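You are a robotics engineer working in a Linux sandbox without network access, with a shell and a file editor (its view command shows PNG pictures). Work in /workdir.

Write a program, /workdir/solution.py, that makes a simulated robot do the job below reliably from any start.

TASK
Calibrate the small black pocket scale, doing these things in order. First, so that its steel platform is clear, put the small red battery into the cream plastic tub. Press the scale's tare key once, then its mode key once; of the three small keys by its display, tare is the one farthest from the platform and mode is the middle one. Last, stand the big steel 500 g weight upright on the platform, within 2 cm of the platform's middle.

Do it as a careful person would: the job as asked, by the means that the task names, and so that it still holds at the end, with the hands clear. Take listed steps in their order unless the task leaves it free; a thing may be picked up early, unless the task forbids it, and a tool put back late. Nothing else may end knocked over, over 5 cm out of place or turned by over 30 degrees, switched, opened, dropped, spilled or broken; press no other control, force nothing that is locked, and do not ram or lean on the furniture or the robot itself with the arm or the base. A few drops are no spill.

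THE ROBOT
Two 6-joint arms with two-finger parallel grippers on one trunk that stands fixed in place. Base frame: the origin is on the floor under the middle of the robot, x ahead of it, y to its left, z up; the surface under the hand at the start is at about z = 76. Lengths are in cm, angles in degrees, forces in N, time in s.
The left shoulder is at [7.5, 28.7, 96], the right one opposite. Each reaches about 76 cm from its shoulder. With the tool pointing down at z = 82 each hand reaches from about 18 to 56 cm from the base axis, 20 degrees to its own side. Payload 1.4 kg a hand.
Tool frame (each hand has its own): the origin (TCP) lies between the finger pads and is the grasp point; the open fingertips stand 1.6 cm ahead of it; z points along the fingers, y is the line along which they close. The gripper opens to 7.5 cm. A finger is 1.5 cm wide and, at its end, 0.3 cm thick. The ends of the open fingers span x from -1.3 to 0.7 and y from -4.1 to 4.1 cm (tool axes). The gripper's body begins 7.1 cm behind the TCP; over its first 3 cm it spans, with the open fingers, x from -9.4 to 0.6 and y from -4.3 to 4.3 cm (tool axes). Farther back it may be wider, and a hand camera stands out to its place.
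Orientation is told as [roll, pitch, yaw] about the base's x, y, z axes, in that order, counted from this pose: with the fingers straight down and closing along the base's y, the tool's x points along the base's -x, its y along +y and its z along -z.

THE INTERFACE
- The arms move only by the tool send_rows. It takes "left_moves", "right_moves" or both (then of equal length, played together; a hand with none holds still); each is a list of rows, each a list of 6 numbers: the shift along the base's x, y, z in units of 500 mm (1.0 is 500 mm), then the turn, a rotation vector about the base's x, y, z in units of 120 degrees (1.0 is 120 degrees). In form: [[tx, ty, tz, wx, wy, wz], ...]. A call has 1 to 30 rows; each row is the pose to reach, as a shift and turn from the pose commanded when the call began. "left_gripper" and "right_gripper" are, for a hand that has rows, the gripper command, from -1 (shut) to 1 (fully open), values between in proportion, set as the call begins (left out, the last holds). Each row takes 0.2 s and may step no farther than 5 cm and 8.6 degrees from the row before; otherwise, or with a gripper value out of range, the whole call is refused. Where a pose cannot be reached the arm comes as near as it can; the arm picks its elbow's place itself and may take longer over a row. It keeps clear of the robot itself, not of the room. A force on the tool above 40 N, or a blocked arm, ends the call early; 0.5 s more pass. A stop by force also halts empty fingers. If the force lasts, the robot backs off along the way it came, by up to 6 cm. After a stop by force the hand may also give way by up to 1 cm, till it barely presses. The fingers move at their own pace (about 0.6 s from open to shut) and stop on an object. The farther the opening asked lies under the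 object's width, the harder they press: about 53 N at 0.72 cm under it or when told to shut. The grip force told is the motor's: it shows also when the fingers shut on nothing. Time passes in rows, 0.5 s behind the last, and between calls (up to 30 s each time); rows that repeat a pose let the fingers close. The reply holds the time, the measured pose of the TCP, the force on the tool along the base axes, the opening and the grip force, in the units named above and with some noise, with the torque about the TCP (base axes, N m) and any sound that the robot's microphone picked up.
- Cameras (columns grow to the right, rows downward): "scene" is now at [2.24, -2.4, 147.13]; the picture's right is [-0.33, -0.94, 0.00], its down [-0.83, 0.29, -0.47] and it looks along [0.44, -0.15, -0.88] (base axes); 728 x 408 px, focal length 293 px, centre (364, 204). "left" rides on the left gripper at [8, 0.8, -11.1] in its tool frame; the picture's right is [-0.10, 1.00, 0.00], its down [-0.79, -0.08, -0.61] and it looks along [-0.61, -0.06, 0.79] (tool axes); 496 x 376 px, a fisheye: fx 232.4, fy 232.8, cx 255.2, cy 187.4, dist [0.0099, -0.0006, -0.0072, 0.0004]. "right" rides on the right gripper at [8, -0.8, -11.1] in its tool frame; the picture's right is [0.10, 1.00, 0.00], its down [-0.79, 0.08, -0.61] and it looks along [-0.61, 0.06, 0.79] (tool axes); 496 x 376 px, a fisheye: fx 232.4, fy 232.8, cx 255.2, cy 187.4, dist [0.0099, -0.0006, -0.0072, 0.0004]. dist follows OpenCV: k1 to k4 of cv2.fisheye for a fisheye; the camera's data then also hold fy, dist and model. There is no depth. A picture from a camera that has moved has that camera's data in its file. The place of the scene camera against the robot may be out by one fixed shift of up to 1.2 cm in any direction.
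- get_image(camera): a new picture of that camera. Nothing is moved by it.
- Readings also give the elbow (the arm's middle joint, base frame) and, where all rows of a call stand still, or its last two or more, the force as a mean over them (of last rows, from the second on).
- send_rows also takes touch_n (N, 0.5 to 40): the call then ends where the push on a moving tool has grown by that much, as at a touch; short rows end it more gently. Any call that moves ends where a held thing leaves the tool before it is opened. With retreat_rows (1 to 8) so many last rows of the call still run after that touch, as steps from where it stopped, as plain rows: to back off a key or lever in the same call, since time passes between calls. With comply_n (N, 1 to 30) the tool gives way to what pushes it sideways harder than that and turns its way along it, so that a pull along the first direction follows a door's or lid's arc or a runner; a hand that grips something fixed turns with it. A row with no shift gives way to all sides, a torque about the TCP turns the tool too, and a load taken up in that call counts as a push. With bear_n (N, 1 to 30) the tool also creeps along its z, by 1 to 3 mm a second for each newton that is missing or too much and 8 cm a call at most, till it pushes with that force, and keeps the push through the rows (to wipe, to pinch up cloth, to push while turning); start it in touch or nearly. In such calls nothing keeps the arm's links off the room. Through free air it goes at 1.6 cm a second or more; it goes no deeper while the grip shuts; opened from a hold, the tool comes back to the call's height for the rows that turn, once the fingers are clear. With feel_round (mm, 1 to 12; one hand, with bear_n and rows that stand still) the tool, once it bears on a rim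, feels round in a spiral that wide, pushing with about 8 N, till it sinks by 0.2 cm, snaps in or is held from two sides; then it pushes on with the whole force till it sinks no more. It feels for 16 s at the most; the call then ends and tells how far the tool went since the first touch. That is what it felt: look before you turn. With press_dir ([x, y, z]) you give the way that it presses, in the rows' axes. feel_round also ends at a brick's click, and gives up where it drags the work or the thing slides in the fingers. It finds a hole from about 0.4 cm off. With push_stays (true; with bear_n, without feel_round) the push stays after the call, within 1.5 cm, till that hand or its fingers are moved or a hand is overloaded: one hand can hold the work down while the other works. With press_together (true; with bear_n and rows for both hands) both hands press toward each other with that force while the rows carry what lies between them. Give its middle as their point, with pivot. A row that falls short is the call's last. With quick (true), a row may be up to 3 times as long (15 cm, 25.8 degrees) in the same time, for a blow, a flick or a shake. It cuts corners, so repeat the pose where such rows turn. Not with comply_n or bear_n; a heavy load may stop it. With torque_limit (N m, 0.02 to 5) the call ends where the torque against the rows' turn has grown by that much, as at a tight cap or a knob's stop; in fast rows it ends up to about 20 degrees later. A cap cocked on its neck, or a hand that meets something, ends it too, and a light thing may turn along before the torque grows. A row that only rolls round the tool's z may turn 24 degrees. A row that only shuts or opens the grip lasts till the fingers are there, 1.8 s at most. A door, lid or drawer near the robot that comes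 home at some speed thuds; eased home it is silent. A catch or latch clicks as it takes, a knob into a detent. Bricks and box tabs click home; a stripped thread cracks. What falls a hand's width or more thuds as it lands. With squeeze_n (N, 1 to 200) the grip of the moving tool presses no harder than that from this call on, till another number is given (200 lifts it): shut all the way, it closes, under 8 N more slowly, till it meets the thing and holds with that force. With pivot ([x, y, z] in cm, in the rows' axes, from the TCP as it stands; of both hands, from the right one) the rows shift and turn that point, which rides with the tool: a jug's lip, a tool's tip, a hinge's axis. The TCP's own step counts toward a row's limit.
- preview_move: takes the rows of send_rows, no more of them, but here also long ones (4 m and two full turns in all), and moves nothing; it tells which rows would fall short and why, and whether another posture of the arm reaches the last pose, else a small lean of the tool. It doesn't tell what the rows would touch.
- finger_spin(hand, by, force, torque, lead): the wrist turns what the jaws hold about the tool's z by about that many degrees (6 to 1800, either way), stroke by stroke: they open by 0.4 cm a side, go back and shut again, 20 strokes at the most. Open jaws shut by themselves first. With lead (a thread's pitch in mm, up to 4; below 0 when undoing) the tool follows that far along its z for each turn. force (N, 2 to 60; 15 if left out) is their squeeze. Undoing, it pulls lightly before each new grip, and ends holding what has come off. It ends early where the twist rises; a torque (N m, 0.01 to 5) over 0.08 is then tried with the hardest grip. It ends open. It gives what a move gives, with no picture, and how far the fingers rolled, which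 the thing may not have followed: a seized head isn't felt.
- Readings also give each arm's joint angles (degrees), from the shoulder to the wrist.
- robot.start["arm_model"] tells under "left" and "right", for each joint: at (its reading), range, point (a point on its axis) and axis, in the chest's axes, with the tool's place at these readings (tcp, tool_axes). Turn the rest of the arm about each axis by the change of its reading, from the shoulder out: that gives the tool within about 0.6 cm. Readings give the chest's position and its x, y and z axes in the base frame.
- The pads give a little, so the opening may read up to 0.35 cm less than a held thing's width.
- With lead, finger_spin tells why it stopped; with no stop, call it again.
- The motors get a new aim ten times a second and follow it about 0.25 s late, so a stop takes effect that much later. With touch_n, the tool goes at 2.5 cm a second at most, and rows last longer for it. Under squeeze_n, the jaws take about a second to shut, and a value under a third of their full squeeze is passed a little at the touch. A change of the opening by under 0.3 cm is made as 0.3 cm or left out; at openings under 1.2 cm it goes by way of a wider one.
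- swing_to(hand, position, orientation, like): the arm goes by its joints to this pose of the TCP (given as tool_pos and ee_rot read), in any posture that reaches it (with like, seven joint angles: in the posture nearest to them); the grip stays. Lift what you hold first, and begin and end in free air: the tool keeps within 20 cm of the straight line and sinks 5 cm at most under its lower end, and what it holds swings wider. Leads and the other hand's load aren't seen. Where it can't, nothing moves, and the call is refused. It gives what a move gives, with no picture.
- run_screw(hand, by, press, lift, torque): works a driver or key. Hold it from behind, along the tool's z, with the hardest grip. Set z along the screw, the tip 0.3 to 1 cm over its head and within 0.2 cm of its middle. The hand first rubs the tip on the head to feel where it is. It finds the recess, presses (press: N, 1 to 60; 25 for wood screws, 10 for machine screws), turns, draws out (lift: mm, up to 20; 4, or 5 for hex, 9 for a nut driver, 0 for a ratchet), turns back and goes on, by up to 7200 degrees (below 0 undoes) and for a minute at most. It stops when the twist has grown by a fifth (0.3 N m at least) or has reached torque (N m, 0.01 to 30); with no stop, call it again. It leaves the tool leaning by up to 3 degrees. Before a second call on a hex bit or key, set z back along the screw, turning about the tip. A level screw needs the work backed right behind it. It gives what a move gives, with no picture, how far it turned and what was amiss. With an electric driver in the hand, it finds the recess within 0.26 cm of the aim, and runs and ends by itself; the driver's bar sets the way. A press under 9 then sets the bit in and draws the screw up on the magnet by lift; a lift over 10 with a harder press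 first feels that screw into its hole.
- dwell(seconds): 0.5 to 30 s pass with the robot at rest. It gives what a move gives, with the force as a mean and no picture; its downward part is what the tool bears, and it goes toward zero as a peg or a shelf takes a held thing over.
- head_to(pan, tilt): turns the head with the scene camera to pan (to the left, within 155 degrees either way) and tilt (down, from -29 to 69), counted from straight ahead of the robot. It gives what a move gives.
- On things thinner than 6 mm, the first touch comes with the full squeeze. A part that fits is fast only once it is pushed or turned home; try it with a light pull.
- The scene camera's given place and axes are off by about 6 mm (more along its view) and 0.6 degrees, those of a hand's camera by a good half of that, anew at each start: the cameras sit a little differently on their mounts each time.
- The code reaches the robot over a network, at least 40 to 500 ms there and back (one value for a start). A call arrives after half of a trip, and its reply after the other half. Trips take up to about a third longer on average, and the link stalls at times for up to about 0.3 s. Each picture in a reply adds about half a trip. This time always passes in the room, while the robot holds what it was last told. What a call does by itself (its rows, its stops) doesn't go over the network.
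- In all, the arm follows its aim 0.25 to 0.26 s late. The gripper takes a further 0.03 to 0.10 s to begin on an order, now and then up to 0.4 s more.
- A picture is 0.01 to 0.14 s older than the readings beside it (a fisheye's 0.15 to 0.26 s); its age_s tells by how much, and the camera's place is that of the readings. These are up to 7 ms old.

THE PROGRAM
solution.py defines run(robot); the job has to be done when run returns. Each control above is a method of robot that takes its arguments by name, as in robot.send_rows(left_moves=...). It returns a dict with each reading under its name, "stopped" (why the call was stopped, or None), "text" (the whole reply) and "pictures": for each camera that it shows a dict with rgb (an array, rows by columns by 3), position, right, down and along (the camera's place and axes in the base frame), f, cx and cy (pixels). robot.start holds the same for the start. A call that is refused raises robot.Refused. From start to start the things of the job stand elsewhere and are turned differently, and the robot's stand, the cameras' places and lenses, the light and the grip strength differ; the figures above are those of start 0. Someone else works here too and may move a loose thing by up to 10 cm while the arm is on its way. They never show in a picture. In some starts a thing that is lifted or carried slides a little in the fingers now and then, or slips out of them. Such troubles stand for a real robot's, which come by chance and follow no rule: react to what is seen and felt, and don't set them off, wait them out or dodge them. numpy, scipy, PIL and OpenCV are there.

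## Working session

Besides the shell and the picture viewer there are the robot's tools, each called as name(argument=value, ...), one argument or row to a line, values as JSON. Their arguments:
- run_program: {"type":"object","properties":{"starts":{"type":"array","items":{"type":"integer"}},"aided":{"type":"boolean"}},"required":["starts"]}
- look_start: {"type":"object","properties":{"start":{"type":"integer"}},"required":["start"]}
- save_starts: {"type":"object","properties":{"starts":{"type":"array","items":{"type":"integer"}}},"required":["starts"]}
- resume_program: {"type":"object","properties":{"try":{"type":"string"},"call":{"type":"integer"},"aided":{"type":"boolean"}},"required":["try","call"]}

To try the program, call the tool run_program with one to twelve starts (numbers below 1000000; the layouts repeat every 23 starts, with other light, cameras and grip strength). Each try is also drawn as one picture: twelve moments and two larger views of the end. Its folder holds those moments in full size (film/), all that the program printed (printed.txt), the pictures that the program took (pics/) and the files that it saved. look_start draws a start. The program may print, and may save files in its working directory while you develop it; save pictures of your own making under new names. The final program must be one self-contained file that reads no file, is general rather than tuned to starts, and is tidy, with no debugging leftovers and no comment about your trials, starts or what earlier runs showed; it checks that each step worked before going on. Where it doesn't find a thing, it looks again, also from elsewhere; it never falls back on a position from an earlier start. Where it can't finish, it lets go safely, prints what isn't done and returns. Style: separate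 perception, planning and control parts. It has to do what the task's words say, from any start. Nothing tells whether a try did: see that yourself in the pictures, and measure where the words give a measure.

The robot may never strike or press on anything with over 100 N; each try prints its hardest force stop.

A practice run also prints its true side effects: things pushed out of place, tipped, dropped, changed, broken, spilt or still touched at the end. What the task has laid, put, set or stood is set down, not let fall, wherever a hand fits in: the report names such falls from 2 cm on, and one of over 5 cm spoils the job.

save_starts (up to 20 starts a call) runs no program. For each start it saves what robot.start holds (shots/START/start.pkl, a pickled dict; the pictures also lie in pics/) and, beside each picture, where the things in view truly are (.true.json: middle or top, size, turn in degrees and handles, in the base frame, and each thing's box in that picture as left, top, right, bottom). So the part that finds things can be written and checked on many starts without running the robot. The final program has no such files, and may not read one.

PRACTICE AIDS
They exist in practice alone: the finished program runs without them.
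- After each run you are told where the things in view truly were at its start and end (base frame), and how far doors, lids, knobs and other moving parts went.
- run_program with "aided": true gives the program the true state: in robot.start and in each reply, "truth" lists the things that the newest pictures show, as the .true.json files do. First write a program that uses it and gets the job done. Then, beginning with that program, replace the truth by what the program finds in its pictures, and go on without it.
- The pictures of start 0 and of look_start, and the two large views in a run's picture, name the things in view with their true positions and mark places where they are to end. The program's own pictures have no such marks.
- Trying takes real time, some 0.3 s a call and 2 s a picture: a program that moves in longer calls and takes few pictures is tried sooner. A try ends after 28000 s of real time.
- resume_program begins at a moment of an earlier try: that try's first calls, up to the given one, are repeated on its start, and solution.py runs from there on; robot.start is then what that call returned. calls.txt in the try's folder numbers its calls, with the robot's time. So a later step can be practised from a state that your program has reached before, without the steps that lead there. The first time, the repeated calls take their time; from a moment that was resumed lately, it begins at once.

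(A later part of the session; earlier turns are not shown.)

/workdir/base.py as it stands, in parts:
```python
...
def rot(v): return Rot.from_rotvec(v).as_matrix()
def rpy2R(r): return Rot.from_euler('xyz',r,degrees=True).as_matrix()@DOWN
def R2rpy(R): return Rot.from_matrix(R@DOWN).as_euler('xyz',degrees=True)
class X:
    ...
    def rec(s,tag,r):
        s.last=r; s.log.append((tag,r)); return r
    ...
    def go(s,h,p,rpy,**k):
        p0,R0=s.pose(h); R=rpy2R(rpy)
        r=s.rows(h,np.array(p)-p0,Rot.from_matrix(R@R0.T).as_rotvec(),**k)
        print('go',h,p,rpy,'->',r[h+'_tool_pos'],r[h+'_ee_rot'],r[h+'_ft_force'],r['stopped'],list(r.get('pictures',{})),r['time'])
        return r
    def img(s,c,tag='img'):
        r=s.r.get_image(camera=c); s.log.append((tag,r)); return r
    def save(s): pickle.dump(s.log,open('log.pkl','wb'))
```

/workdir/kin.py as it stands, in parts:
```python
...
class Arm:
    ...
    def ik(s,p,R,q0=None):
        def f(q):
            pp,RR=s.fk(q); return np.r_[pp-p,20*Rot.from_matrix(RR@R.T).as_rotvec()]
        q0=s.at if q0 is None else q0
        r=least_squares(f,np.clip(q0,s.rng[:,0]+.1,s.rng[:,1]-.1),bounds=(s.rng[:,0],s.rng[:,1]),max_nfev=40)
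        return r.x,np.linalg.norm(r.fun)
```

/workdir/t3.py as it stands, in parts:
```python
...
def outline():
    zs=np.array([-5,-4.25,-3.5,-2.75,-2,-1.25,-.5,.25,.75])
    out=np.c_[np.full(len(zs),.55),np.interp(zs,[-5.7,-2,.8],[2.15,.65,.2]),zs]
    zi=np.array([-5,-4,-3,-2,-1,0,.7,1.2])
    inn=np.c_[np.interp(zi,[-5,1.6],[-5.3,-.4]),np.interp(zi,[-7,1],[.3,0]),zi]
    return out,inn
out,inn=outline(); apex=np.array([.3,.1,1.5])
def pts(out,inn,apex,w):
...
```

View /workdir/v/a.png

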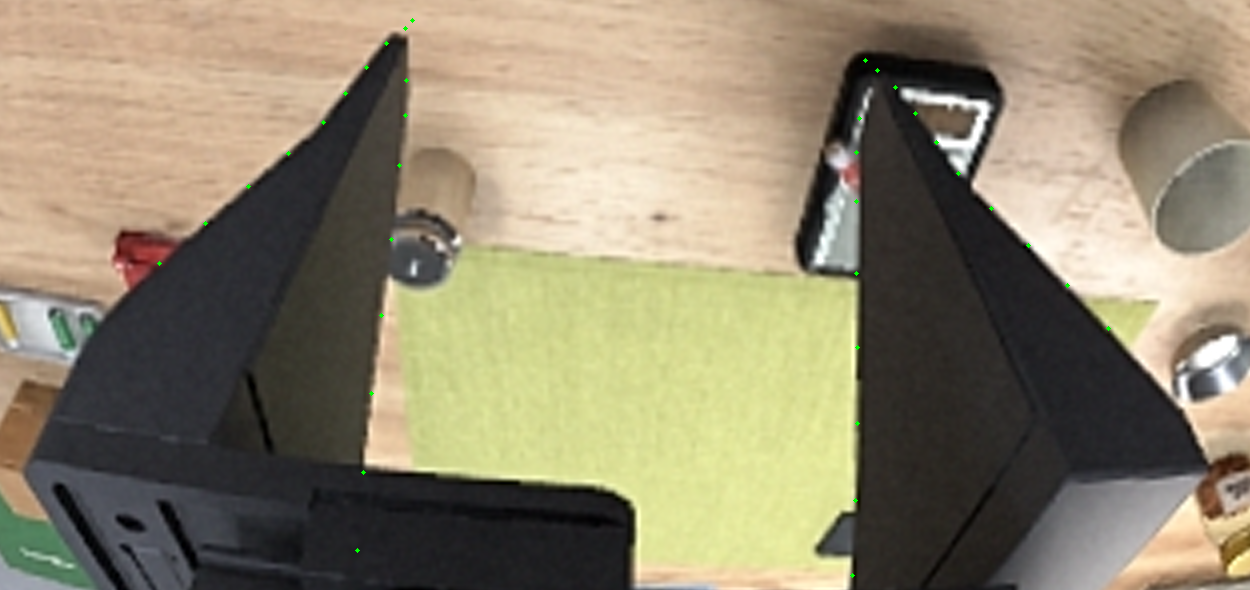

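```bash
cd /workdir; sed -i 's/zs=np.array(\[-5,-4.25,-3.5,-2.75,-2,-1.25,-.5,.25,.75\])/zs=np.array([-4.5,-3.75,-3,-2.25,-1.25,-.5,.25,.9])/; s/np.interp(zs,\[-5.7,-2,.8\],\[2.15,.65,.2\])/np.interp(zs,[-5,-1.3,1.6],[2.15,.65,.15])/; s/zi=np.array(\[-5,-4,-3,-2,-1,0,.7,1.2\])/zi=np.array([-2,-1.25,-.5,.25,.8,1.3])/; s/apex=np.array(\[.3,.1,1.5\])/apex=np.array([.4,.1,1.55])/; s/np.interp(zi,\[-5,1.6\],\[-5.3,-.4\])/np.interp(zi,[-5,1.6],[-5.8,-.7])/' t3.py; python3 t3.py
```

```text
left [[-0.0972, -0.787, -0.6093], [0.9953, -0.0769, -0.0594], [-0.0001, -0.6122, 0.7907]] [  8.05   0.79 -11.08] [0.04 0.02 0.03]
right [[0.0976, -0.7869, -0.6093], [0.9952, 0.0771, 0.0599], [-0.0001, -0.6123, 0.7907]] [  8.04  -0.79 -11.13] [0.03 0.02 0.03]
0 mean t L [-0.25  0.06 -0.14 -0.13] R [-0.16  0.01 -0.04 -0.15] sd [0.27 0.23 0.33 0.14] res 0.22039993872662575 0.7669229750495528
1 mean t L [-0.05  0.06 -0.06 -0.08] R [ 0.04  0.    0.04 -0.1 ] sd [0.27 0.23 0.34 0.1 ] res 0.14452853917510852 0.5117578904315638
2 mean t L [-0.05  0.06 -0.05 -0.04] R [ 0.04  0.    0.04 -0.07] sd [0.27 0.23 0.34 0.09] res 0.14182514642638056 0.4954809356494094
3 mean t L [-0.04  0.06 -0.05 -0.02] R [ 0.04  0.    0.05 -0.05] sd [0.27 0.23 0.34 0.09] res 0.14310939131994066 0.4844507196312245
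4 mean t L [-0.04  0.06 -0.05 -0.01] R [ 0.04  0.    0.05 -0.03] sd [0.27 0.23 0.34 0.09] res 0.14239917952580683 0.485974775148823
[[ 0.75  1.97 -4.39]
 [ 0.75  1.65 -3.64]
 [ 0.75  1.34 -2.89]
 [ 0.75  1.02 -2.14]
 [ 0.75  0.65 -1.14]
 [ 0.75  0.52 -0.39]
 [ 0.75  0.39  0.36]
 [ 0.75  0.27  1.01]] [0.54 0.1  1.66] [[-3.28  0.08 -1.89]
 [-2.7   0.06 -1.14]
 [-2.12  0.03 -0.39]
 [-1.54  0.02  0.36]
 [-1.11  0.03  0.91]
 [-0.73  0.04  1.41]]
[[-0.04  0.17 -0.2   0.02]
 [ 0.32 -0.03 -0.2   0.24]
 [-0.2   0.01 -0.48 -0.04]
 [-0.46  0.04  0.45 -0.03]
 [ 0.17 -0.18  0.07 -0.04]
 [ 0.09 -0.1   0.55 -0.07]
 [-0.3  -0.4   0.18 -0.03]
 [ 0.35 -0.03 -0.79 -0.06]
 [ 0.04 -0.1   0.49 -0.03]
 [ 0.06  0.11 -0.16 -0.01]]
```

View /workdir/v/a.png

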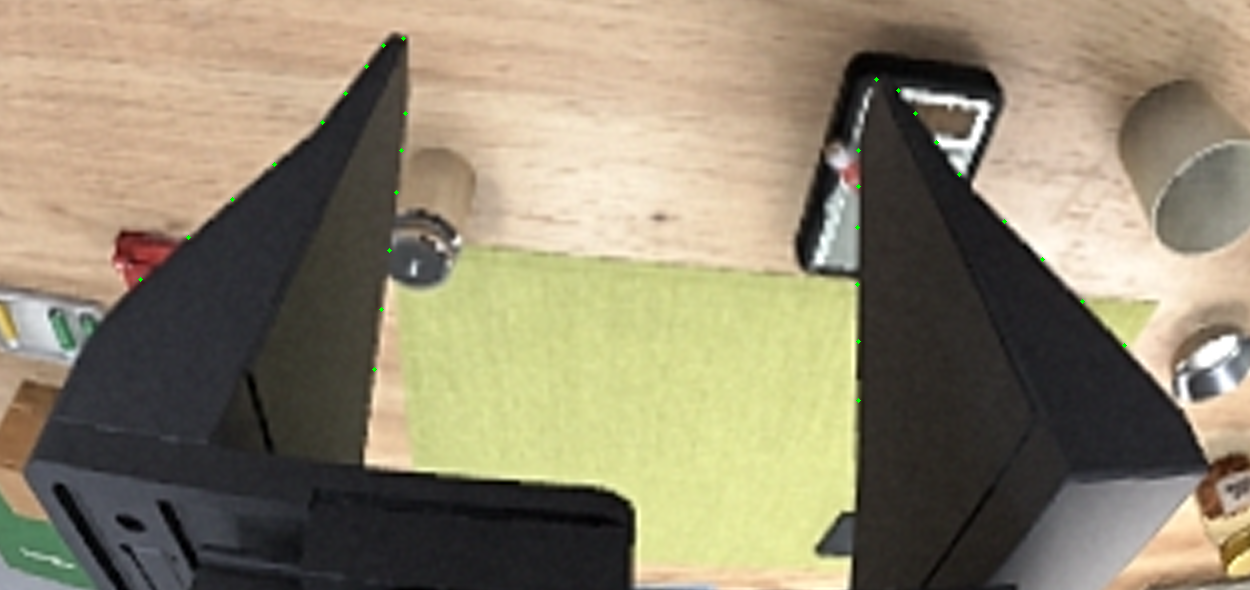

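```bash
cd /workdir
cat base.py > solution.py; sed -n '/^class Arm/,$p' kin.py >> solution.py; cat >> solution.py <<'E'
from scipy.optimize import least_squares
def choose(arm,p,yaw,tmin=0):
    az=np.arctan2(p[1]-arm.pt[0][1],p[0]-arm.pt[0][0])
    for tilt in range(tmin,50,5):
        y=az+np.radians(yaw)
        R=rot(np.array([-np.sin(az),np.cos(az),0])*-np.radians(tilt))@rpy2R([0,0,np.degrees(y)])
        q,e=arm.ik(np.array(p,float),R)
        if e<.05 and q[2]>35 and abs(q[3])<86: return list(R2rpy(R))
def run(robot):
    x=X(robot); A={h:Arm(robot.start,h) for h in ('left','right')}
    x.log.append(('start',robot.start))
    park={'left':[26,32,101],'right':[26,-32,101]}
    for h in park: x.go(h,park[h],[0,0,0])
    x.rec('head',robot.head_to(pan=0,tilt=58)); r=x.img('scene','survey')
    T={t['name']:t for t in robot.start['truth']+r['truth']}
    x.log.append(('truth',{'T':T}))
    def visit(h,name,d,yaw,tag,tmin=0,**k):
        p=np.array(T[name]['centre'])+d; o=choose(A[h],p,yaw,tmin)
        if o is None: print('skip',name,d); return
        x.go(h,list(p),o,**k); x.img(h,tag)
    side=T['pocket scale']['centre'][1]<-20
    h='right' if side else 'left'; s=1 if h=='left' else -1
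    visit(h,'battery',[0,0,14],0,'bat',10)
    visit(h,'battery',[0,0,8],50*s,'bat',0)
    visit(h,'battery',[0,0,8],-70*s,'bat',0,**{h+'_gripper':-.3})
    visit(h,'battery',[0,0,6],0,'bat',25)
    visit(h,'spent battery tub',[0,0,14],0,'tub',15,**{h+'_gripper':-.75})
    visit(h,'spent battery tub',[0,0,7],0,'tub',20)
    visit(h,'spent battery tub',[0,0,16],0,'tub',15,**{h+'_gripper':1})
    if not side: x.go(h,park[h],[0,0,0])
    h='right'
    visit(h,'pocket scale',[-2,0,16],0,'scale',10)
    visit(h,'pocket scale',[-4,-2,9],-30,'scale',20,right_gripper=-1)
    visit(h,'pocket scale',[-4,-2,11],50,'scale',0)
    visit(h,'calibration weight',[0,0,14],0,'weight',10,right_gripper=1)
    visit(h,'calibration weight',[0,0,8],0,'weight',20)
    visit(h,'calibration weight',[-1,0,6],0,'weight',20)
    x.save()
E
```

```text
(no output)
```

run_program(
  starts=[1,2,3,4,5,6,8,9,12,13,15,19],
  aided=true,
)

```text
start 1: the program ran to its end; ended at 47 s after 31 calls; force stops 0; side effects: none; picture: runs/005_start1/film.png
truly, at the start (base frame, cm): battery middle [47.7, 2.0, 78.6], turned -158.0 degrees; spent battery tub middle [38.2, 10.9, 79.0], turned -72.0 degrees; calibration weight middle [44.0, -13.4, 79.3], turned -164.0 degrees; pocket scale platform top [44.9, 0.0, 78.1], turned -90.0 degrees; pocket scale middle [43.5, 0.0, 77.1], turned -90.0 degrees; weighing dish middle [55.5, 27.5, 77.1], turned -90.0 degrees; tester slider middle [54.4, -33.7, 77.7], slid to 0.0 (shut 0.0, open 2.0); battery tester middle [56.6, -37.0, 77.0], turned -90.0 degrees; small weighing dish middle [65.0, 27.5, 76.8], turned -90.0 degrees
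truly, at the end (base frame, cm): battery middle [47.7, 2.0, 78.6], turned -158.0 degrees; spent battery tub middle [38.2, 10.9, 79.0], turned -72.0 degrees; tare key middle [38.6, -2.0, 78.0], slid to -0.0 (shut 0.0, open 0.1); mode key middle [39.3, -2.0, 78.0], slid to -0.0 (shut 0.0, open 0.1); calibration weight middle [44.0, -13.4, 79.3], turned -164.0 degrees; pocket scale platform top [44.9, 0.0, 78.1], turned -90.0 degrees; power key middle [39.9, -2.0, 78.0], slid to -0.0 (shut 0.0, open 0.1); pocket scale middle [43.5, 0.0, 77.1], turned -90.0 degrees; tester slider middle [54.4, -33.7, 77.7], slid to 0.0 (shut 0.0, open 2.0); battery tester middle [56.6, -37.0, 77.0], turned -90.0 degrees; woven mat middle [68.0, -2.0, 76.1], its own corners [[51.5, 21.0, 76.1], [51.5, -25.0, 76.1], [84.5, -25.0, 76.1], [84.5, 21.0, 76.1]], 100% lying open; right work table drawer middle [59.2, -33.3, 66.2], slid to 0.0 (shut 0.0, open 66.1); weighing dish middle [55.5, 27.5, 77.1], turned -90.0 degrees; battery middle [63.0, -46.2, 76.9], turned 0.0 degrees; case hook middle [70.1, -42.5, 79.0], turned to 0.0 degrees (shut 0.0, open 70.0); battery middle [63.0, -48.7, 76.9], turned 0.0 degrees
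truly, parts that move: tester slider slides from 0 (shut) to 20 (open) mm: 0 at the start, 0 to 0 on the way, 0 at the end; left work table drawer slides from 0 (shut) to 661 (open) mm: 0 at the start, 0 to 0 on the way, 0 at the end; tare key slides from 0 (shut) to 1 (open) mm: -0 at the start, -0 to -0 on the way, -0 at the end; mode key slides from 0 (shut) to 1 (open) mm: -0 at the start, -0 to -0 on the way, -0 at the end; power key slides from 0 (shut) to 1 (open) mm: -0 at the start, -0 to -0 on the way, -0 at the end; right work table drawer slides from 0 (shut) to 661 (open) mm: 0 at the start, 0 to 0 on the way, 0 at the end; weight case lid turns from 0 (shut) to 92 (open) degrees: -0 at the start, -0 to -0 on the way, -0 at the end; case hook turns from 0 (shut) to 70 (open) degrees: 0 at the start, 0 to 0 on the way, 0 at the end
> [47.5, 2.2, 85.53] [4.1, -0.8, -103.1] [12.0, -9.6, -1.4] None [] 17.9
go left [np.float64(47.7), np.float64(2.0), np.float64(84.6)] [np.float64(-3.1805546814635168e-15), np.float64(-24.999999999999996), np.float64(-33.902085625263915)] -> [47.62, 1.74, 84.61] [1.0, -24.3, -34.9] [8.0, -5.6, -0.5] None [] 21.6
go left [np.float64(38.2), np.float64(10.9), np.float64(93.0)] [np.float64(-3.1805546814635168e-15), np.float64(-14.999999999999982), np.float64(-30.703836115047075)] -> [38.43, 11.1, 93.45] [0.6, -15.9, -30.5] [5.8, -4.1, 0.4] None [] 24.0
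go left [np.float64(38.2), np.float64(10.9), np.float64(86.0)] [np.float64(0.0), np.float64(-19.99999999999999), np.float64(-30.703836115047075)] -> [38.45, 10.74, 87.0] [-0.1, -20.8, -30.5] [0.2, -0.1, 3.1] None [] 25.9
go left [np.float64(38.2), np.float64(10.9), np.float64(95.0)] [np.float64(-3.1805546814635168e-15), np.float64(-14.999999999999982), np.float64(-30.703836115047075)] -> [37.89, 11.02, 94.5] [-0.1, -14.5, -30.6] [-5.4, 3.5, -1.6] None [] 27.7
go left [26, 32, 101] [0, 0, 0] -> [26.35, 31.97, 100.62] [-0.2, 0.4, 0.3] [0.8, -0.8, -1.7] None [] 30.9
go right [np.float64(41.5), np.float64(0.0), np.float64(93.1)] [np.float64(0.0), np.float64(-9.99999999999999), np.float64(40.20666500033941)] -> [41.28, -0.1, 93.25] [0.6, -10.2, 39.8] [-9.4, -8.9, -4.7] None [] 34.3
go right [np.float64(39.5), np.float64(-2.0), np.float64(86.1)] [np.float64(10.314104815618194), np.float64(-17.229396562958893), np.float64(8.32964462531325)] -> [39.37, -1.96, 85.05] [9.6, -16.1, 9.4] [2.9, 3.5, -0.5] None [] 36.6
go right [np.float64(39.5), np.float64(-2.0), np.float64(88.1)] [np.float64(0.0), np.float64(0.0), np.float64(89.89634859145423)] -> [39.74, -2.01, 89.07] [0.0, -1.4, 88.8] [-5.6, -7.8, -2.3] None [] 40.2
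go right [np.float64(44.0), np.float64(-13.4), np.float64(93.3)] [np.float64(1.5902773407317584e-15), np.float64(-9.99999999999999), np.float64(23.596131126306712)] -> [43.8, -13.18, 92.31] [0.2, -8.7, 24.9] [7.4, 4.0, 0.3] None [] 43.5
go right [np.float64(44.0), np.float64(-13.4), np.float64(87.3)] [np.float64(-1.5902773407317584e-15), np.float64(-20.000000000000004), np.float64(23.596131126306705)] -> [44.31, -13.33, 87.6] [0.2, -20.4, 23.3] [8.0, 3.5, 0.4] None [] 45.3
go right [np.float64(43.0), np.float64(-13.4), np.float64(85.3)] [np.float64(-1.5902773407317584e-15), np.float64(-19.99999999999999), np.float64(24.162000001270332)] -> [42.92, -13.68, 85.01] [0.1, -19.7, 23.4] [4.3, 0.9, 0.3] None [] 46.7

start 2: the program ran to its end; ended at 41 s after 31 calls; force stops 0; side effects: none; picture: runs/005_start2/film.png
truly, at the start (base frame, cm): battery middle [47.0, 1.7, 78.6], turned 131.0 degrees; spent battery tub middle [46.9, 19.2, 79.0], turned 87.0 degrees; calibration weight middle [44.2, -9.1, 79.3], turned 40.0 degrees; pocket scale platform top [49.9, 0.0, 78.1], turned -90.0 degrees; pocket scale middle [48.5, 0.0, 77.1], turned -90.0 degrees; weighing dish middle [60.5, 27.5, 77.1], turned -90.0 degrees; tester slider middle [59.4, -33.7, 77.7], slid to 0.0 (shut 0.0, open 2.0)
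truly, at the end (base frame, cm): battery middle [47.0, 1.7, 78.6], turned 131.0 degrees; spent battery tub middle [46.9, 19.2, 79.0], turned 87.0 degrees; tare key middle [43.6, -2.0, 78.0], slid to -0.0 (shut 0.0, open 0.1); mode key middle [44.3, -2.0, 78.0], slid to -0.0 (shut 0.0, open 0.1); calibration weight middle [44.2, -9.1, 79.3], turned 40.0 degrees; pocket scale platform top [49.9, 0.0, 78.1], turned -90.0 degrees; power key middle [44.9, -2.0, 78.0], slid to -0.0 (shut 0.0, open 0.1); pocket scale middle [48.5, 0.0, 77.1], turned -90.0 degrees; tester slider middle [59.4, -33.7, 77.7], slid to 0.0 (shut 0.0, open 2.0); woven mat middle [73.0, -2.0, 76.1], its own corners [[56.5, 21.0, 76.1], [56.5, -25.0, 76.1], [89.5, -25.0, 76.1], [89.5, 21.0, 76.1]], 100% lying open; battery tester middle [61.6, -37.0, 77.0], turned -90.0 degrees; right work table drawer middle [64.2, -33.3, 66.2], slid to 0.0 (shut 0.0, open 66.1); weighing dish middle [60.5, 27.5, 77.1], turned -90.0 degrees; battery middle [68.0, -46.2, 76.9], turned 0.0 degrees
truly, parts that move: tester slider slides from 0 (shut) to 20 (open) mm: 0 at the start, 0 to 0 on the way, 0 at the end; left work table drawer slides from 0 (shut) to 661 (open) mm: 0 at the start, 0 to 0 on the way, 0 at the end; tare key slides from 0 (shut) to 1 (open) mm: -0 at the start, -0 to -0 on the way, -0 at the end; mode key slides from 0 (shut) to 1 (open) mm: -0 at the start, -0 to -0 on the way, -0 at the end; power key slides from 0 (shut) to 1 (open) mm: -0 at the start, -0 to -0 on the way, -0 at the end; right work table drawer slides from 0 (shut) to 661 (open) mm: 0 at the start, 0 to 0 on the way, 0 at the end
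[46.87, 1.97, 85.91] [3.5, -1.5, -103.7] [8.0, -6.4, 1.5] None [] 15.6
go left [np.float64(47.0), np.float64(1.7), np.float64(84.6)] [np.float64(-3.1805546814635168e-15), np.float64(-24.999999999999996), np.float64(-34.62460569736791)] -> [46.86, 1.39, 84.42] [0.8, -24.3, -35.6] [6.1, -5.7, -0.1] None [] 18.7
go left [np.float64(46.9), np.float64(19.2), np.float64(93.0)] [np.float64(0.0), np.float64(-14.999999999999996), np.float64(-14.804915449448687)] -> [46.99, 19.23, 93.0] [0.6, -14.9, -14.5] [0.2, 0.0, -2.5] None [] 20.9
go left [np.float64(46.9), np.float64(19.2), np.float64(86.0)] [np.float64(0.0), np.float64(-19.99999999999999), np.float64(-14.804915449448687)] -> [47.01, 19.17, 86.31] [0.1, -20.1, -14.7] [5.7, -2.7, 0.0] None [] 22.4
go left [np.float64(46.9), np.float64(19.2), np.float64(95.0)] [np.float64(0.0), np.float64(-14.999999999999996), np.float64(-14.804915449448687)] -> [46.94, 19.3, 95.85] [-0.1, -16.3, -14.7] [-3.0, 1.0, -1.0] None [] 24.3
go left [26, 32, 101] [0, 0, 0] -> [26.11, 31.99, 100.77] [-0.1, 0.7, -0.4] [4.4, -0.9, 1.7] None [] 26.9
go right [np.float64(46.5), np.float64(0.0), np.float64(93.1)] [np.float64(-3.1805546814635168e-15), np.float64(-19.99999999999999), np.float64(36.51971944285039)] -> [46.68, 0.03, 93.38] [0.6, -20.6, 36.0] [-9.6, -7.4, -3.2] None [] 30.2
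go right [np.float64(44.5), np.float64(-2.0), np.float64(86.1)] [np.float64(10.314104815618196), np.float64(-17.229396562958893), np.float64(4.450934570354637)] -> [44.2, -1.97, 85.05] [9.4, -16.0, 5.9] [6.8, 5.4, -0.9] None [] 32.0
go right [np.float64(44.5), np.float64(-2.0), np.float64(88.1)] [np.float64(-3.834240958400054), np.float64(-3.2115417642271806), np.float64(86.12516517411765)] -> [44.59, -2.0, 89.24] [-3.7, -4.7, 84.9] [-2.3, -2.2, 0.7] None [] 35.3
go right [np.float64(44.2), np.float64(-9.1), np.float64(93.3)] [np.float64(3.1805546814635168e-15), np.float64(-9.99999999999999), np.float64(28.67242486876073)] -> [44.17, -8.86, 92.43] [0.5, -8.4, 29.8] [6.8, 4.9, 2.8] None [] 38.0
go right [np.float64(44.2), np.float64(-9.1), np.float64(87.3)] [np.float64(3.1805546814635168e-15), np.float64(-20.000000000000004), np.float64(28.67242486876073)] -> [44.27, -9.09, 87.46] [0.1, -20.3, 28.8] [6.6, 4.1, 0.1] None [] 39.3
go right [np.float64(43.2), np.float64(-9.1), np.float64(85.3)] [np.float64(3.1805546814635168e-15), np.float64(-20.000000000000004), np.float64(29.31678671261854)] -> [43.19, -9.34, 85.31] [0.0, -19.9, 29.0] [7.1, 3.5, 0.2] None [] 40.3

start 3: the program ran to its end; ended at 41 s after 31 calls; force stops 0; side effects: none; picture: runs/005_start3/film.png
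truly, at the start (base frame, cm): battery middle [48.0, 1.9, 78.6], turned 162.0 degrees; spent battery tub middle [40.6, 9.6, 79.0], turned 20.0 degrees; calibration weight middle [43.9, -25.7, 79.3], turned -67.0 degrees; pocket scale platform top [49.9, 0.0, 78.1], turned -90.0 degrees; pocket scale middle [48.5, 0.0, 77.1], turned -90.0 degrees; tester slider middle [59.4, -33.7, 77.7], slid to 0.0 (shut 0.0, open 2.0)
truly, at the end (base frame, cm): battery middle [48.0, 1.9, 78.6], turned 162.0 degrees; spent battery tub middle [40.6, 9.6, 79.0], turned 20.0 degrees; tare key middle [43.6, -2.0, 78.0], slid to -0.0 (shut 0.0, open 0.1); mode key middle [44.3, -2.0, 78.0], slid to -0.0 (shut 0.0, open 0.1); calibration weight middle [43.9, -25.7, 79.3], turned -67.0 degrees; pocket scale platform top [49.9, 0.0, 78.1], turned -90.0 degrees; tester slider middle [59.4, -33.7, 77.7], slid to 0.0 (shut 0.0, open 2.0); battery tester middle [61.6, -37.0, 77.0], turned -90.0 degrees; power key middle [44.9, -2.0, 78.0], slid to -0.0 (shut 0.0, open 0.1); pocket scale middle [48.5, 0.0, 77.1], turned -90.0 degrees; right work table drawer middle [64.2, -33.3, 66.2], slid to 0.0 (shut 0.0, open 66.1); battery middle [68.0, -46.2, 76.9], turned 0.0 degrees; battery middle [68.0, -48.7, 76.9], turned 0.0 degrees; battery tray middle [68.0, -50.0, 76.6], turned -90.0 degrees; case hook middle [75.1, -42.5, 79.0], turned to 0.0 degrees (shut 0.0, open 70.0); battery middle [68.0, -53.7, 76.9], turned 0.0 degrees
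truly, parts that move: tester slider slides from 0 (shut) to 20 (open) mm: 0 at the start, 0 to 0 on the way, 0 at the end; left work table drawer slides from 0 (shut) to 661 (open) mm: 0 at the start, 0 to 0 on the way, 0 at the end; tare key slides from 0 (shut) to 1 (open) mm: -0 at the start, -0 to -0 on the way, -0 at the end; mode key slides from 0 (shut) to 1 (open) mm: -0 at the start, -0 to -0 on the way, -0 at the end; power key slides from 0 (shut) to 1 (open) mm: -0 at the start, -0 to -0 on the way, -0 at the end; right work table drawer slides from 0 (shut) to 661 (open) mm: 0 at the start, 0 to 0 on the way, 0 at the end; case hook turns from 0 (shut) to 70 (open) degrees: 0 at the start, 0 to 0 on the way, 0 at the end; weight case lid turns from 0 (shut) to 92 (open) degrees: -0 at the start, -0 to -0 on the way, -0 at the end
2, -0.7, -102.9] [11.7, -8.8, 0.3] None [] 16.1
go left [np.float64(48.0), np.float64(1.9), np.float64(84.6)] [np.float64(0.0), np.float64(-24.999999999999996), np.float64(-33.75925389936072)] -> [47.77, 1.51, 84.68] [0.9, -24.3, -34.7] [-1.1, -0.3, -0.5] None [] 19.2
go left [np.float64(40.6), np.float64(9.6), np.float64(93.0)] [np.float64(3.1805546814635168e-15), np.float64(-14.999999999999996), np.float64(-30.491582864856397)] -> [41.23, 9.65, 93.29] [0.7, -15.9, -30.2] [7.4, -5.2, 2.0] None [] 21.1
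go left [np.float64(40.6), np.float64(9.6), np.float64(86.0)] [np.float64(3.1805546814635168e-15), np.float64(-20.000000000000004), np.float64(-30.491582864856397)] -> [40.44, 9.74, 86.41] [0.1, -20.0, -30.2] [5.0, -2.1, 0.6] None [] 22.6
go left [np.float64(40.6), np.float64(9.6), np.float64(95.0)] [np.float64(3.1805546814635168e-15), np.float64(-14.999999999999996), np.float64(-30.491582864856397)] -> [40.33, 9.75, 94.9] [-0.3, -15.2, -30.5] [-3.8, 2.2, -1.7] None [] 24.0
go left [26, 32, 101] [0, 0, 0] -> [26.28, 31.8, 101.01] [-0.5, 0.1, -0.1] [1.7, 0.0, -0.8] None [] 26.9
go right [np.float64(46.5), np.float64(0.0), np.float64(93.1)] [np.float64(0.0), np.float64(-20.000000000000004), np.float64(36.540353956130836)] -> [46.37, 0.11, 93.52] [0.9, -20.3, 36.3] [-9.9, -7.2, -3.8] None [] 30.2
go right [np.float64(44.5), np.float64(-2.0), np.float64(86.1)] [np.float64(10.314104815618196), np.float64(-17.229396562958893), np.float64(4.473052531806607)] -> [44.37, -1.73, 85.2] [9.5, -16.2, 5.7] [7.7, 5.6, -0.3] None [] 32.1
go right [np.float64(44.5), np.float64(-2.0), np.float64(88.1)] [np.float64(-3.8342409584000605), np.float64(-3.2115417642271678), np.float64(86.14728313556962)] -> [44.69, -2.22, 88.91] [-3.4, -4.6, 85.5] [-7.9, -7.6, -1.7] None [] 35.4
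go right [np.float64(43.9), np.float64(-25.7), np.float64(93.3)] [np.float64(-3.975693351829396e-16), np.float64(-10.000000000000002), np.float64(6.5010460196330975)] -> [43.8, -25.6, 92.5] [-0.1, -8.7, 7.1] [-0.4, 0.9, -0.8] None [] 38.7
go right [np.float64(43.9), np.float64(-25.7), np.float64(87.3)] [np.float64(7.951386703658792e-16), np.float64(-20.000000000000004), np.float64(6.501046019633097)] -> [43.87, -25.63, 87.47] [0.1, -19.9, 6.8] [3.7, 0.3, -0.1] None [] 39.9
go right [np.float64(42.9), np.float64(-25.7), np.float64(85.3)] [np.float64(7.951386703658792e-16), np.float64(-19.99999999999999), np.float64(6.675609404281052)] -> [42.91, -25.74, 85.46] [0.1, -20.4, 6.7] [3.3, -0.4, 1.0] None [] 41.0

start 4: the program ran to its end; ended at 37 s after 30 calls; force stops 0; side effects: none; picture: runs/005_start4/film.png
truly, at the start (base frame, cm): battery middle [31.9, -25.9, 78.6], turned -61.0 degrees; spent battery tub middle [42.1, -9.3, 79.0], turned -25.0 degrees; calibration weight middle [24.0, -44.0, 79.3], turned 144.0 degrees; pocket scale platform top [35.3, -28.2, 78.1], turned -135.0 degrees; pocket scale middle [34.3, -27.2, 77.1], turned -135.0 degrees; tester slider middle [18.2, -58.8, 77.7], slid to 0.0 (shut 0.0, open 2.0); woven mat middle [50.2, -46.0, 76.1], its own corners [[54.8, -18.0, 76.1], [22.3, -50.6, 76.1], [45.6, -73.9, 76.1], [78.1, -41.4, 76.1]], 100% lying open; battery tester middle [17.4, -62.6, 77.0], turned -135.0 degrees
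truly, at the end (base frame, cm): battery middle [31.9, -25.9, 78.6], turned -61.0 degrees; spent battery tub middle [42.1, -9.3, 79.0], turned -25.0 degrees; tare key middle [29.5, -25.2, 78.0], slid to -0.0 (shut 0.0, open 0.1); mode key middle [29.9, -25.6, 78.0], slid to -0.0 (shut 0.0, open 0.1); calibration weight middle [24.0, -44.0, 79.3], turned 144.0 degrees; pocket scale platform top [35.3, -28.2, 78.1], turned -135.0 degrees; tester slider middle [18.2, -58.8, 77.7], slid to 0.0 (shut 0.0, open 2.0); power key middle [30.4, -26.1, 78.0], slid to -0.0 (shut 0.0, open 0.1); pocket scale middle [34.3, -27.2, 77.1], turned -135.0 degrees; battery tester middle [17.4, -62.6, 77.0], turned -135.0 degrees; right work table drawer middle [21.9, -61.9, 66.2], slid to 0.0 (shut 0.0, open 66.1); woven mat middle [50.2, -46.0, 76.1], its own corners [[54.8, -18.0, 76.1], [22.3, -50.6, 76.1], [45.6, -73.9, 76.1], [78.1, -41.4, 76.1]], 100% lying open; battery middle [15.4, -73.7, 76.9], turned -45.0 degrees; case hook middle [23.1, -76.1, 79.0], turned to 0.0 degrees (shut 0.0, open 70.0); battery middle [13.7, -75.4, 76.9], turned -45.0 degrees; battery tray middle [12.7, -76.4, 76.6], turned -135.0 degrees
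truly, parts that move: tester slider slides from 0 (shut) to 20 (open) mm: 0 at the start, 0 to 0 on the way, 0 at the end; tare key slides from 0 (shut) to 1 (open) mm: -0 at the start, -0 to -0 on the way, -0 at the end; mode key slides from 0 (shut) to 1 (open) mm: -0 at the start, -0 to -0 on the way, -0 at the end; power key slides from 0 (shut) to 1 (open) mm: -0 at the start, -0 to -0 on the way, -0 at the end; right work table drawer slides from 0 (shut) to 661 (open) mm: 0 at the start, 0 to 0 on the way, 0 at the end; left work table drawer slides from 0 (shut) to 661 (open) mm: 0 at the start, 0 to 0 on the way, 0 at the end; tester needle turns from -44 (shut) to 46 (open) degrees: -44 at the start, -44 to -44 on the way, -44 at the end; case hook turns from 0 (shut) to 70 (open) degrees: 0 at the start, 0 to 0 on the way, 0 at the end
float64(0.0), np.float64(0.0), np.float64(78.97376260195956)] -> [31.68, -25.93, 86.15] [0.4, 0.4, 78.0] [3.3, -0.5, 0.5] None [] 12.9
go right [np.float64(31.9), np.float64(-25.9), np.float64(84.6)] [np.float64(-7.951386703658792e-16), np.float64(-24.999999999999996), np.float64(8.973762601959573)] -> [31.92, -25.77, 84.67] [-0.3, -24.5, 10.2] [4.5, 1.7, 0.7] None [] 16.2
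go right [np.float64(42.1), np.float64(-9.3), np.float64(93.0)] [np.float64(3.1805546814635168e-15), np.float64(-14.999999999999996), np.float64(29.818324246018477)] -> [41.87, -9.65, 93.12] [-0.4, -15.5, 28.9] [-7.6, -4.4, -1.7] None [] 18.8
go right [np.float64(42.1), np.float64(-9.3), np.float64(86.0)] [np.float64(3.1805546814635168e-15), np.float64(-19.99999999999999), np.float64(29.818324246018477)] -> [42.64, -8.89, 86.47] [-0.2, -20.5, 30.0] [5.9, 4.1, 1.8] None [] 20.6
go right [np.float64(42.1), np.float64(-9.3), np.float64(95.0)] [np.float64(3.1805546814635168e-15), np.float64(-14.999999999999996), np.float64(29.818324246018477)] -> [41.68, -9.59, 94.14] [-0.1, -13.8, 30.0] [-2.0, -1.6, -2.4] None [] 22.2
go right [np.float64(32.3), np.float64(-27.2), np.float64(93.1)] [np.float64(7.951386703658792e-16), np.float64(-9.99999999999999), np.float64(6.055497535321972)] -> [33.12, -27.0, 93.41] [-0.1, -10.5, 5.9] [6.6, 1.9, 1.5] None [] 24.7
go right [np.float64(30.299999999999997), np.float64(-29.2), np.float64(86.1)] [np.float64(10.314104815618194), np.float64(-17.229396562958893), np.float64(-29.704657495081836)] -> [29.69, -29.47, 86.03] [10.2, -17.1, -28.9] [5.4, -0.4, 1.2] None [] 27.0
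go right [np.float64(30.299999999999997), np.float64(-29.2), np.float64(88.1)] [np.float64(0.0), np.float64(0.0), np.float64(51.86204647105913)] -> [30.09, -28.93, 88.13] [0.4, -0.7, 50.8] [1.9, -0.7, 0.6] None [] 30.4
go right [np.float64(24.0), np.float64(-44.0), np.float64(93.3)] [np.float64(3.1805546814635168e-15), np.float64(-9.99999999999999), np.float64(-37.89481146649534)] -> [24.14, -43.93, 93.09] [-0.3, -9.1, -36.8] [1.8, -2.5, -0.2] None [] 34.0
go right [np.float64(24.0), np.float64(-44.0), np.float64(87.3)] [np.float64(0.0), np.float64(-19.99999999999999), np.float64(-37.89481146649533)] -> [24.19, -44.25, 87.89] [-0.1, -20.3, -38.3] [3.7, -1.8, 0.7] None [] 35.4
go right [np.float64(23.0), np.float64(-44.0), np.float64(85.3)] [np.float64(0.0), np.float64(-20.000000000000004), np.float64(-39.49253710876051)] -> [22.92, -44.21, 85.53] [0.2, -20.4, -39.7] [1.0, 0.4, 2.1] None [] 36.7

start 5: the program ran to its end; ended at 45 s after 31 calls; force stops 0; side effects: none; picture: runs/005_start5/film.png
truly, at the start (base frame, cm): battery middle [42.3, 5.1, 78.6], turned 146.0 degrees; spent battery tub middle [46.7, 34.0, 79.0], turned 95.0 degrees; calibration weight middle [33.1, -12.8, 79.3], turned 61.0 degrees; pocket scale platform top [44.9, 5.0, 78.1], turned -90.0 degrees; pocket scale middle [43.5, 5.0, 77.1], turned -90.0 degrees; weighing dish middle [55.5, 32.5, 77.1], turned -90.0 degrees; tester slider middle [54.4, -28.7, 77.7], slid to 0.0 (shut 0.0, open 2.0)
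truly, at the end (base frame, cm): battery middle [42.3, 5.1, 78.6], turned 146.0 degrees; spent battery tub middle [46.7, 34.0, 79.0], turned 95.0 degrees; tare key middle [38.6, 3.0, 78.0], slid to -0.0 (shut 0.0, open 0.1); mode key middle [39.3, 3.0, 78.0], slid to -0.0 (shut 0.0, open 0.1); calibration weight middle [33.1, -12.8, 79.3], turned 61.0 degrees; pocket scale platform top [44.9, 5.0, 78.1], turned -90.0 degrees; power key middle [39.9, 3.0, 78.0], slid to -0.0 (shut 0.0, open 0.1); pocket scale middle [43.5, 5.0, 77.1], turned -90.0 degrees; tester slider middle [54.4, -28.7, 77.7], slid to 0.0 (shut 0.0, open 2.0); battery tester middle [56.6, -32.0, 77.0], turned -90.0 degrees; right work table drawer middle [59.2, -28.3, 66.2], slid to 0.0 (shut 0.0, open 66.1); weighing dish middle [55.5, 32.5, 77.1], turned -90.0 degrees; woven mat middle [68.0, 3.0, 76.1], its own corners [[51.5, 26.0, 76.1], [51.5, -20.0, 76.1], [84.5, -20.0, 76.1], [84.5, 26.0, 76.1]], 100% lying open; battery middle [63.0, -41.2, 76.9], turned 0.0 degrees; battery middle [63.0, -43.7, 76.9], turned 0.0 degrees
truly, parts that move: tester slider slides from 0 (shut) to 20 (open) mm: 0 at the start, 0 to 0 on the way, 0 at the end; tare key slides from 0 (shut) to 1 (open) mm: -0 at the start, -0 to -0 on the way, -0 at the end; mode key slides from 0 (shut) to 1 (open) mm: -0 at the start, -0 to -0 on the way, -0 at the end; power key slides from 0 (shut) to 1 (open) mm: -0 at the start, -0 to -0 on the way, -0 at the end; right work table drawer slides from 0 (shut) to 661 (open) mm: 0 at the start, 0 to 0 on the way, 0 at the end; left work table drawer slides from 0 (shut) to 661 (open) mm: 0 at the start, 0 to 0 on the way, 0 at the end
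.23, 5.32, 85.71] [-0.9, 0.7, -103.2] [5.6, -3.7, 0.6] None [] 16.7
go left [np.float64(42.3), np.float64(5.1), np.float64(84.6)] [np.float64(3.1805546814635168e-15), np.float64(-24.999999999999996), np.float64(-34.47701822181932)] -> [42.14, 4.69, 84.61] [1.0, -24.2, -35.7] [3.1, -3.0, 0.1] None [] 20.1
go left [np.float64(46.7), np.float64(34.0), np.float64(93.0)] [np.float64(3.975693351829396e-16), np.float64(-14.999999999999996), np.float64(5.586485943148732)] -> [46.79, 34.17, 93.81] [0.4, -16.4, 6.1] [-6.5, -0.4, -1.2] None [] 23.5
go left [np.float64(46.7), np.float64(34.0), np.float64(86.0)] [np.float64(3.975693351829396e-16), np.float64(-19.99999999999999), np.float64(5.586485943148732)] -> [47.01, 34.17, 86.31] [0.1, -20.1, 5.7] [1.0, -0.2, 2.1] None [] 25.2
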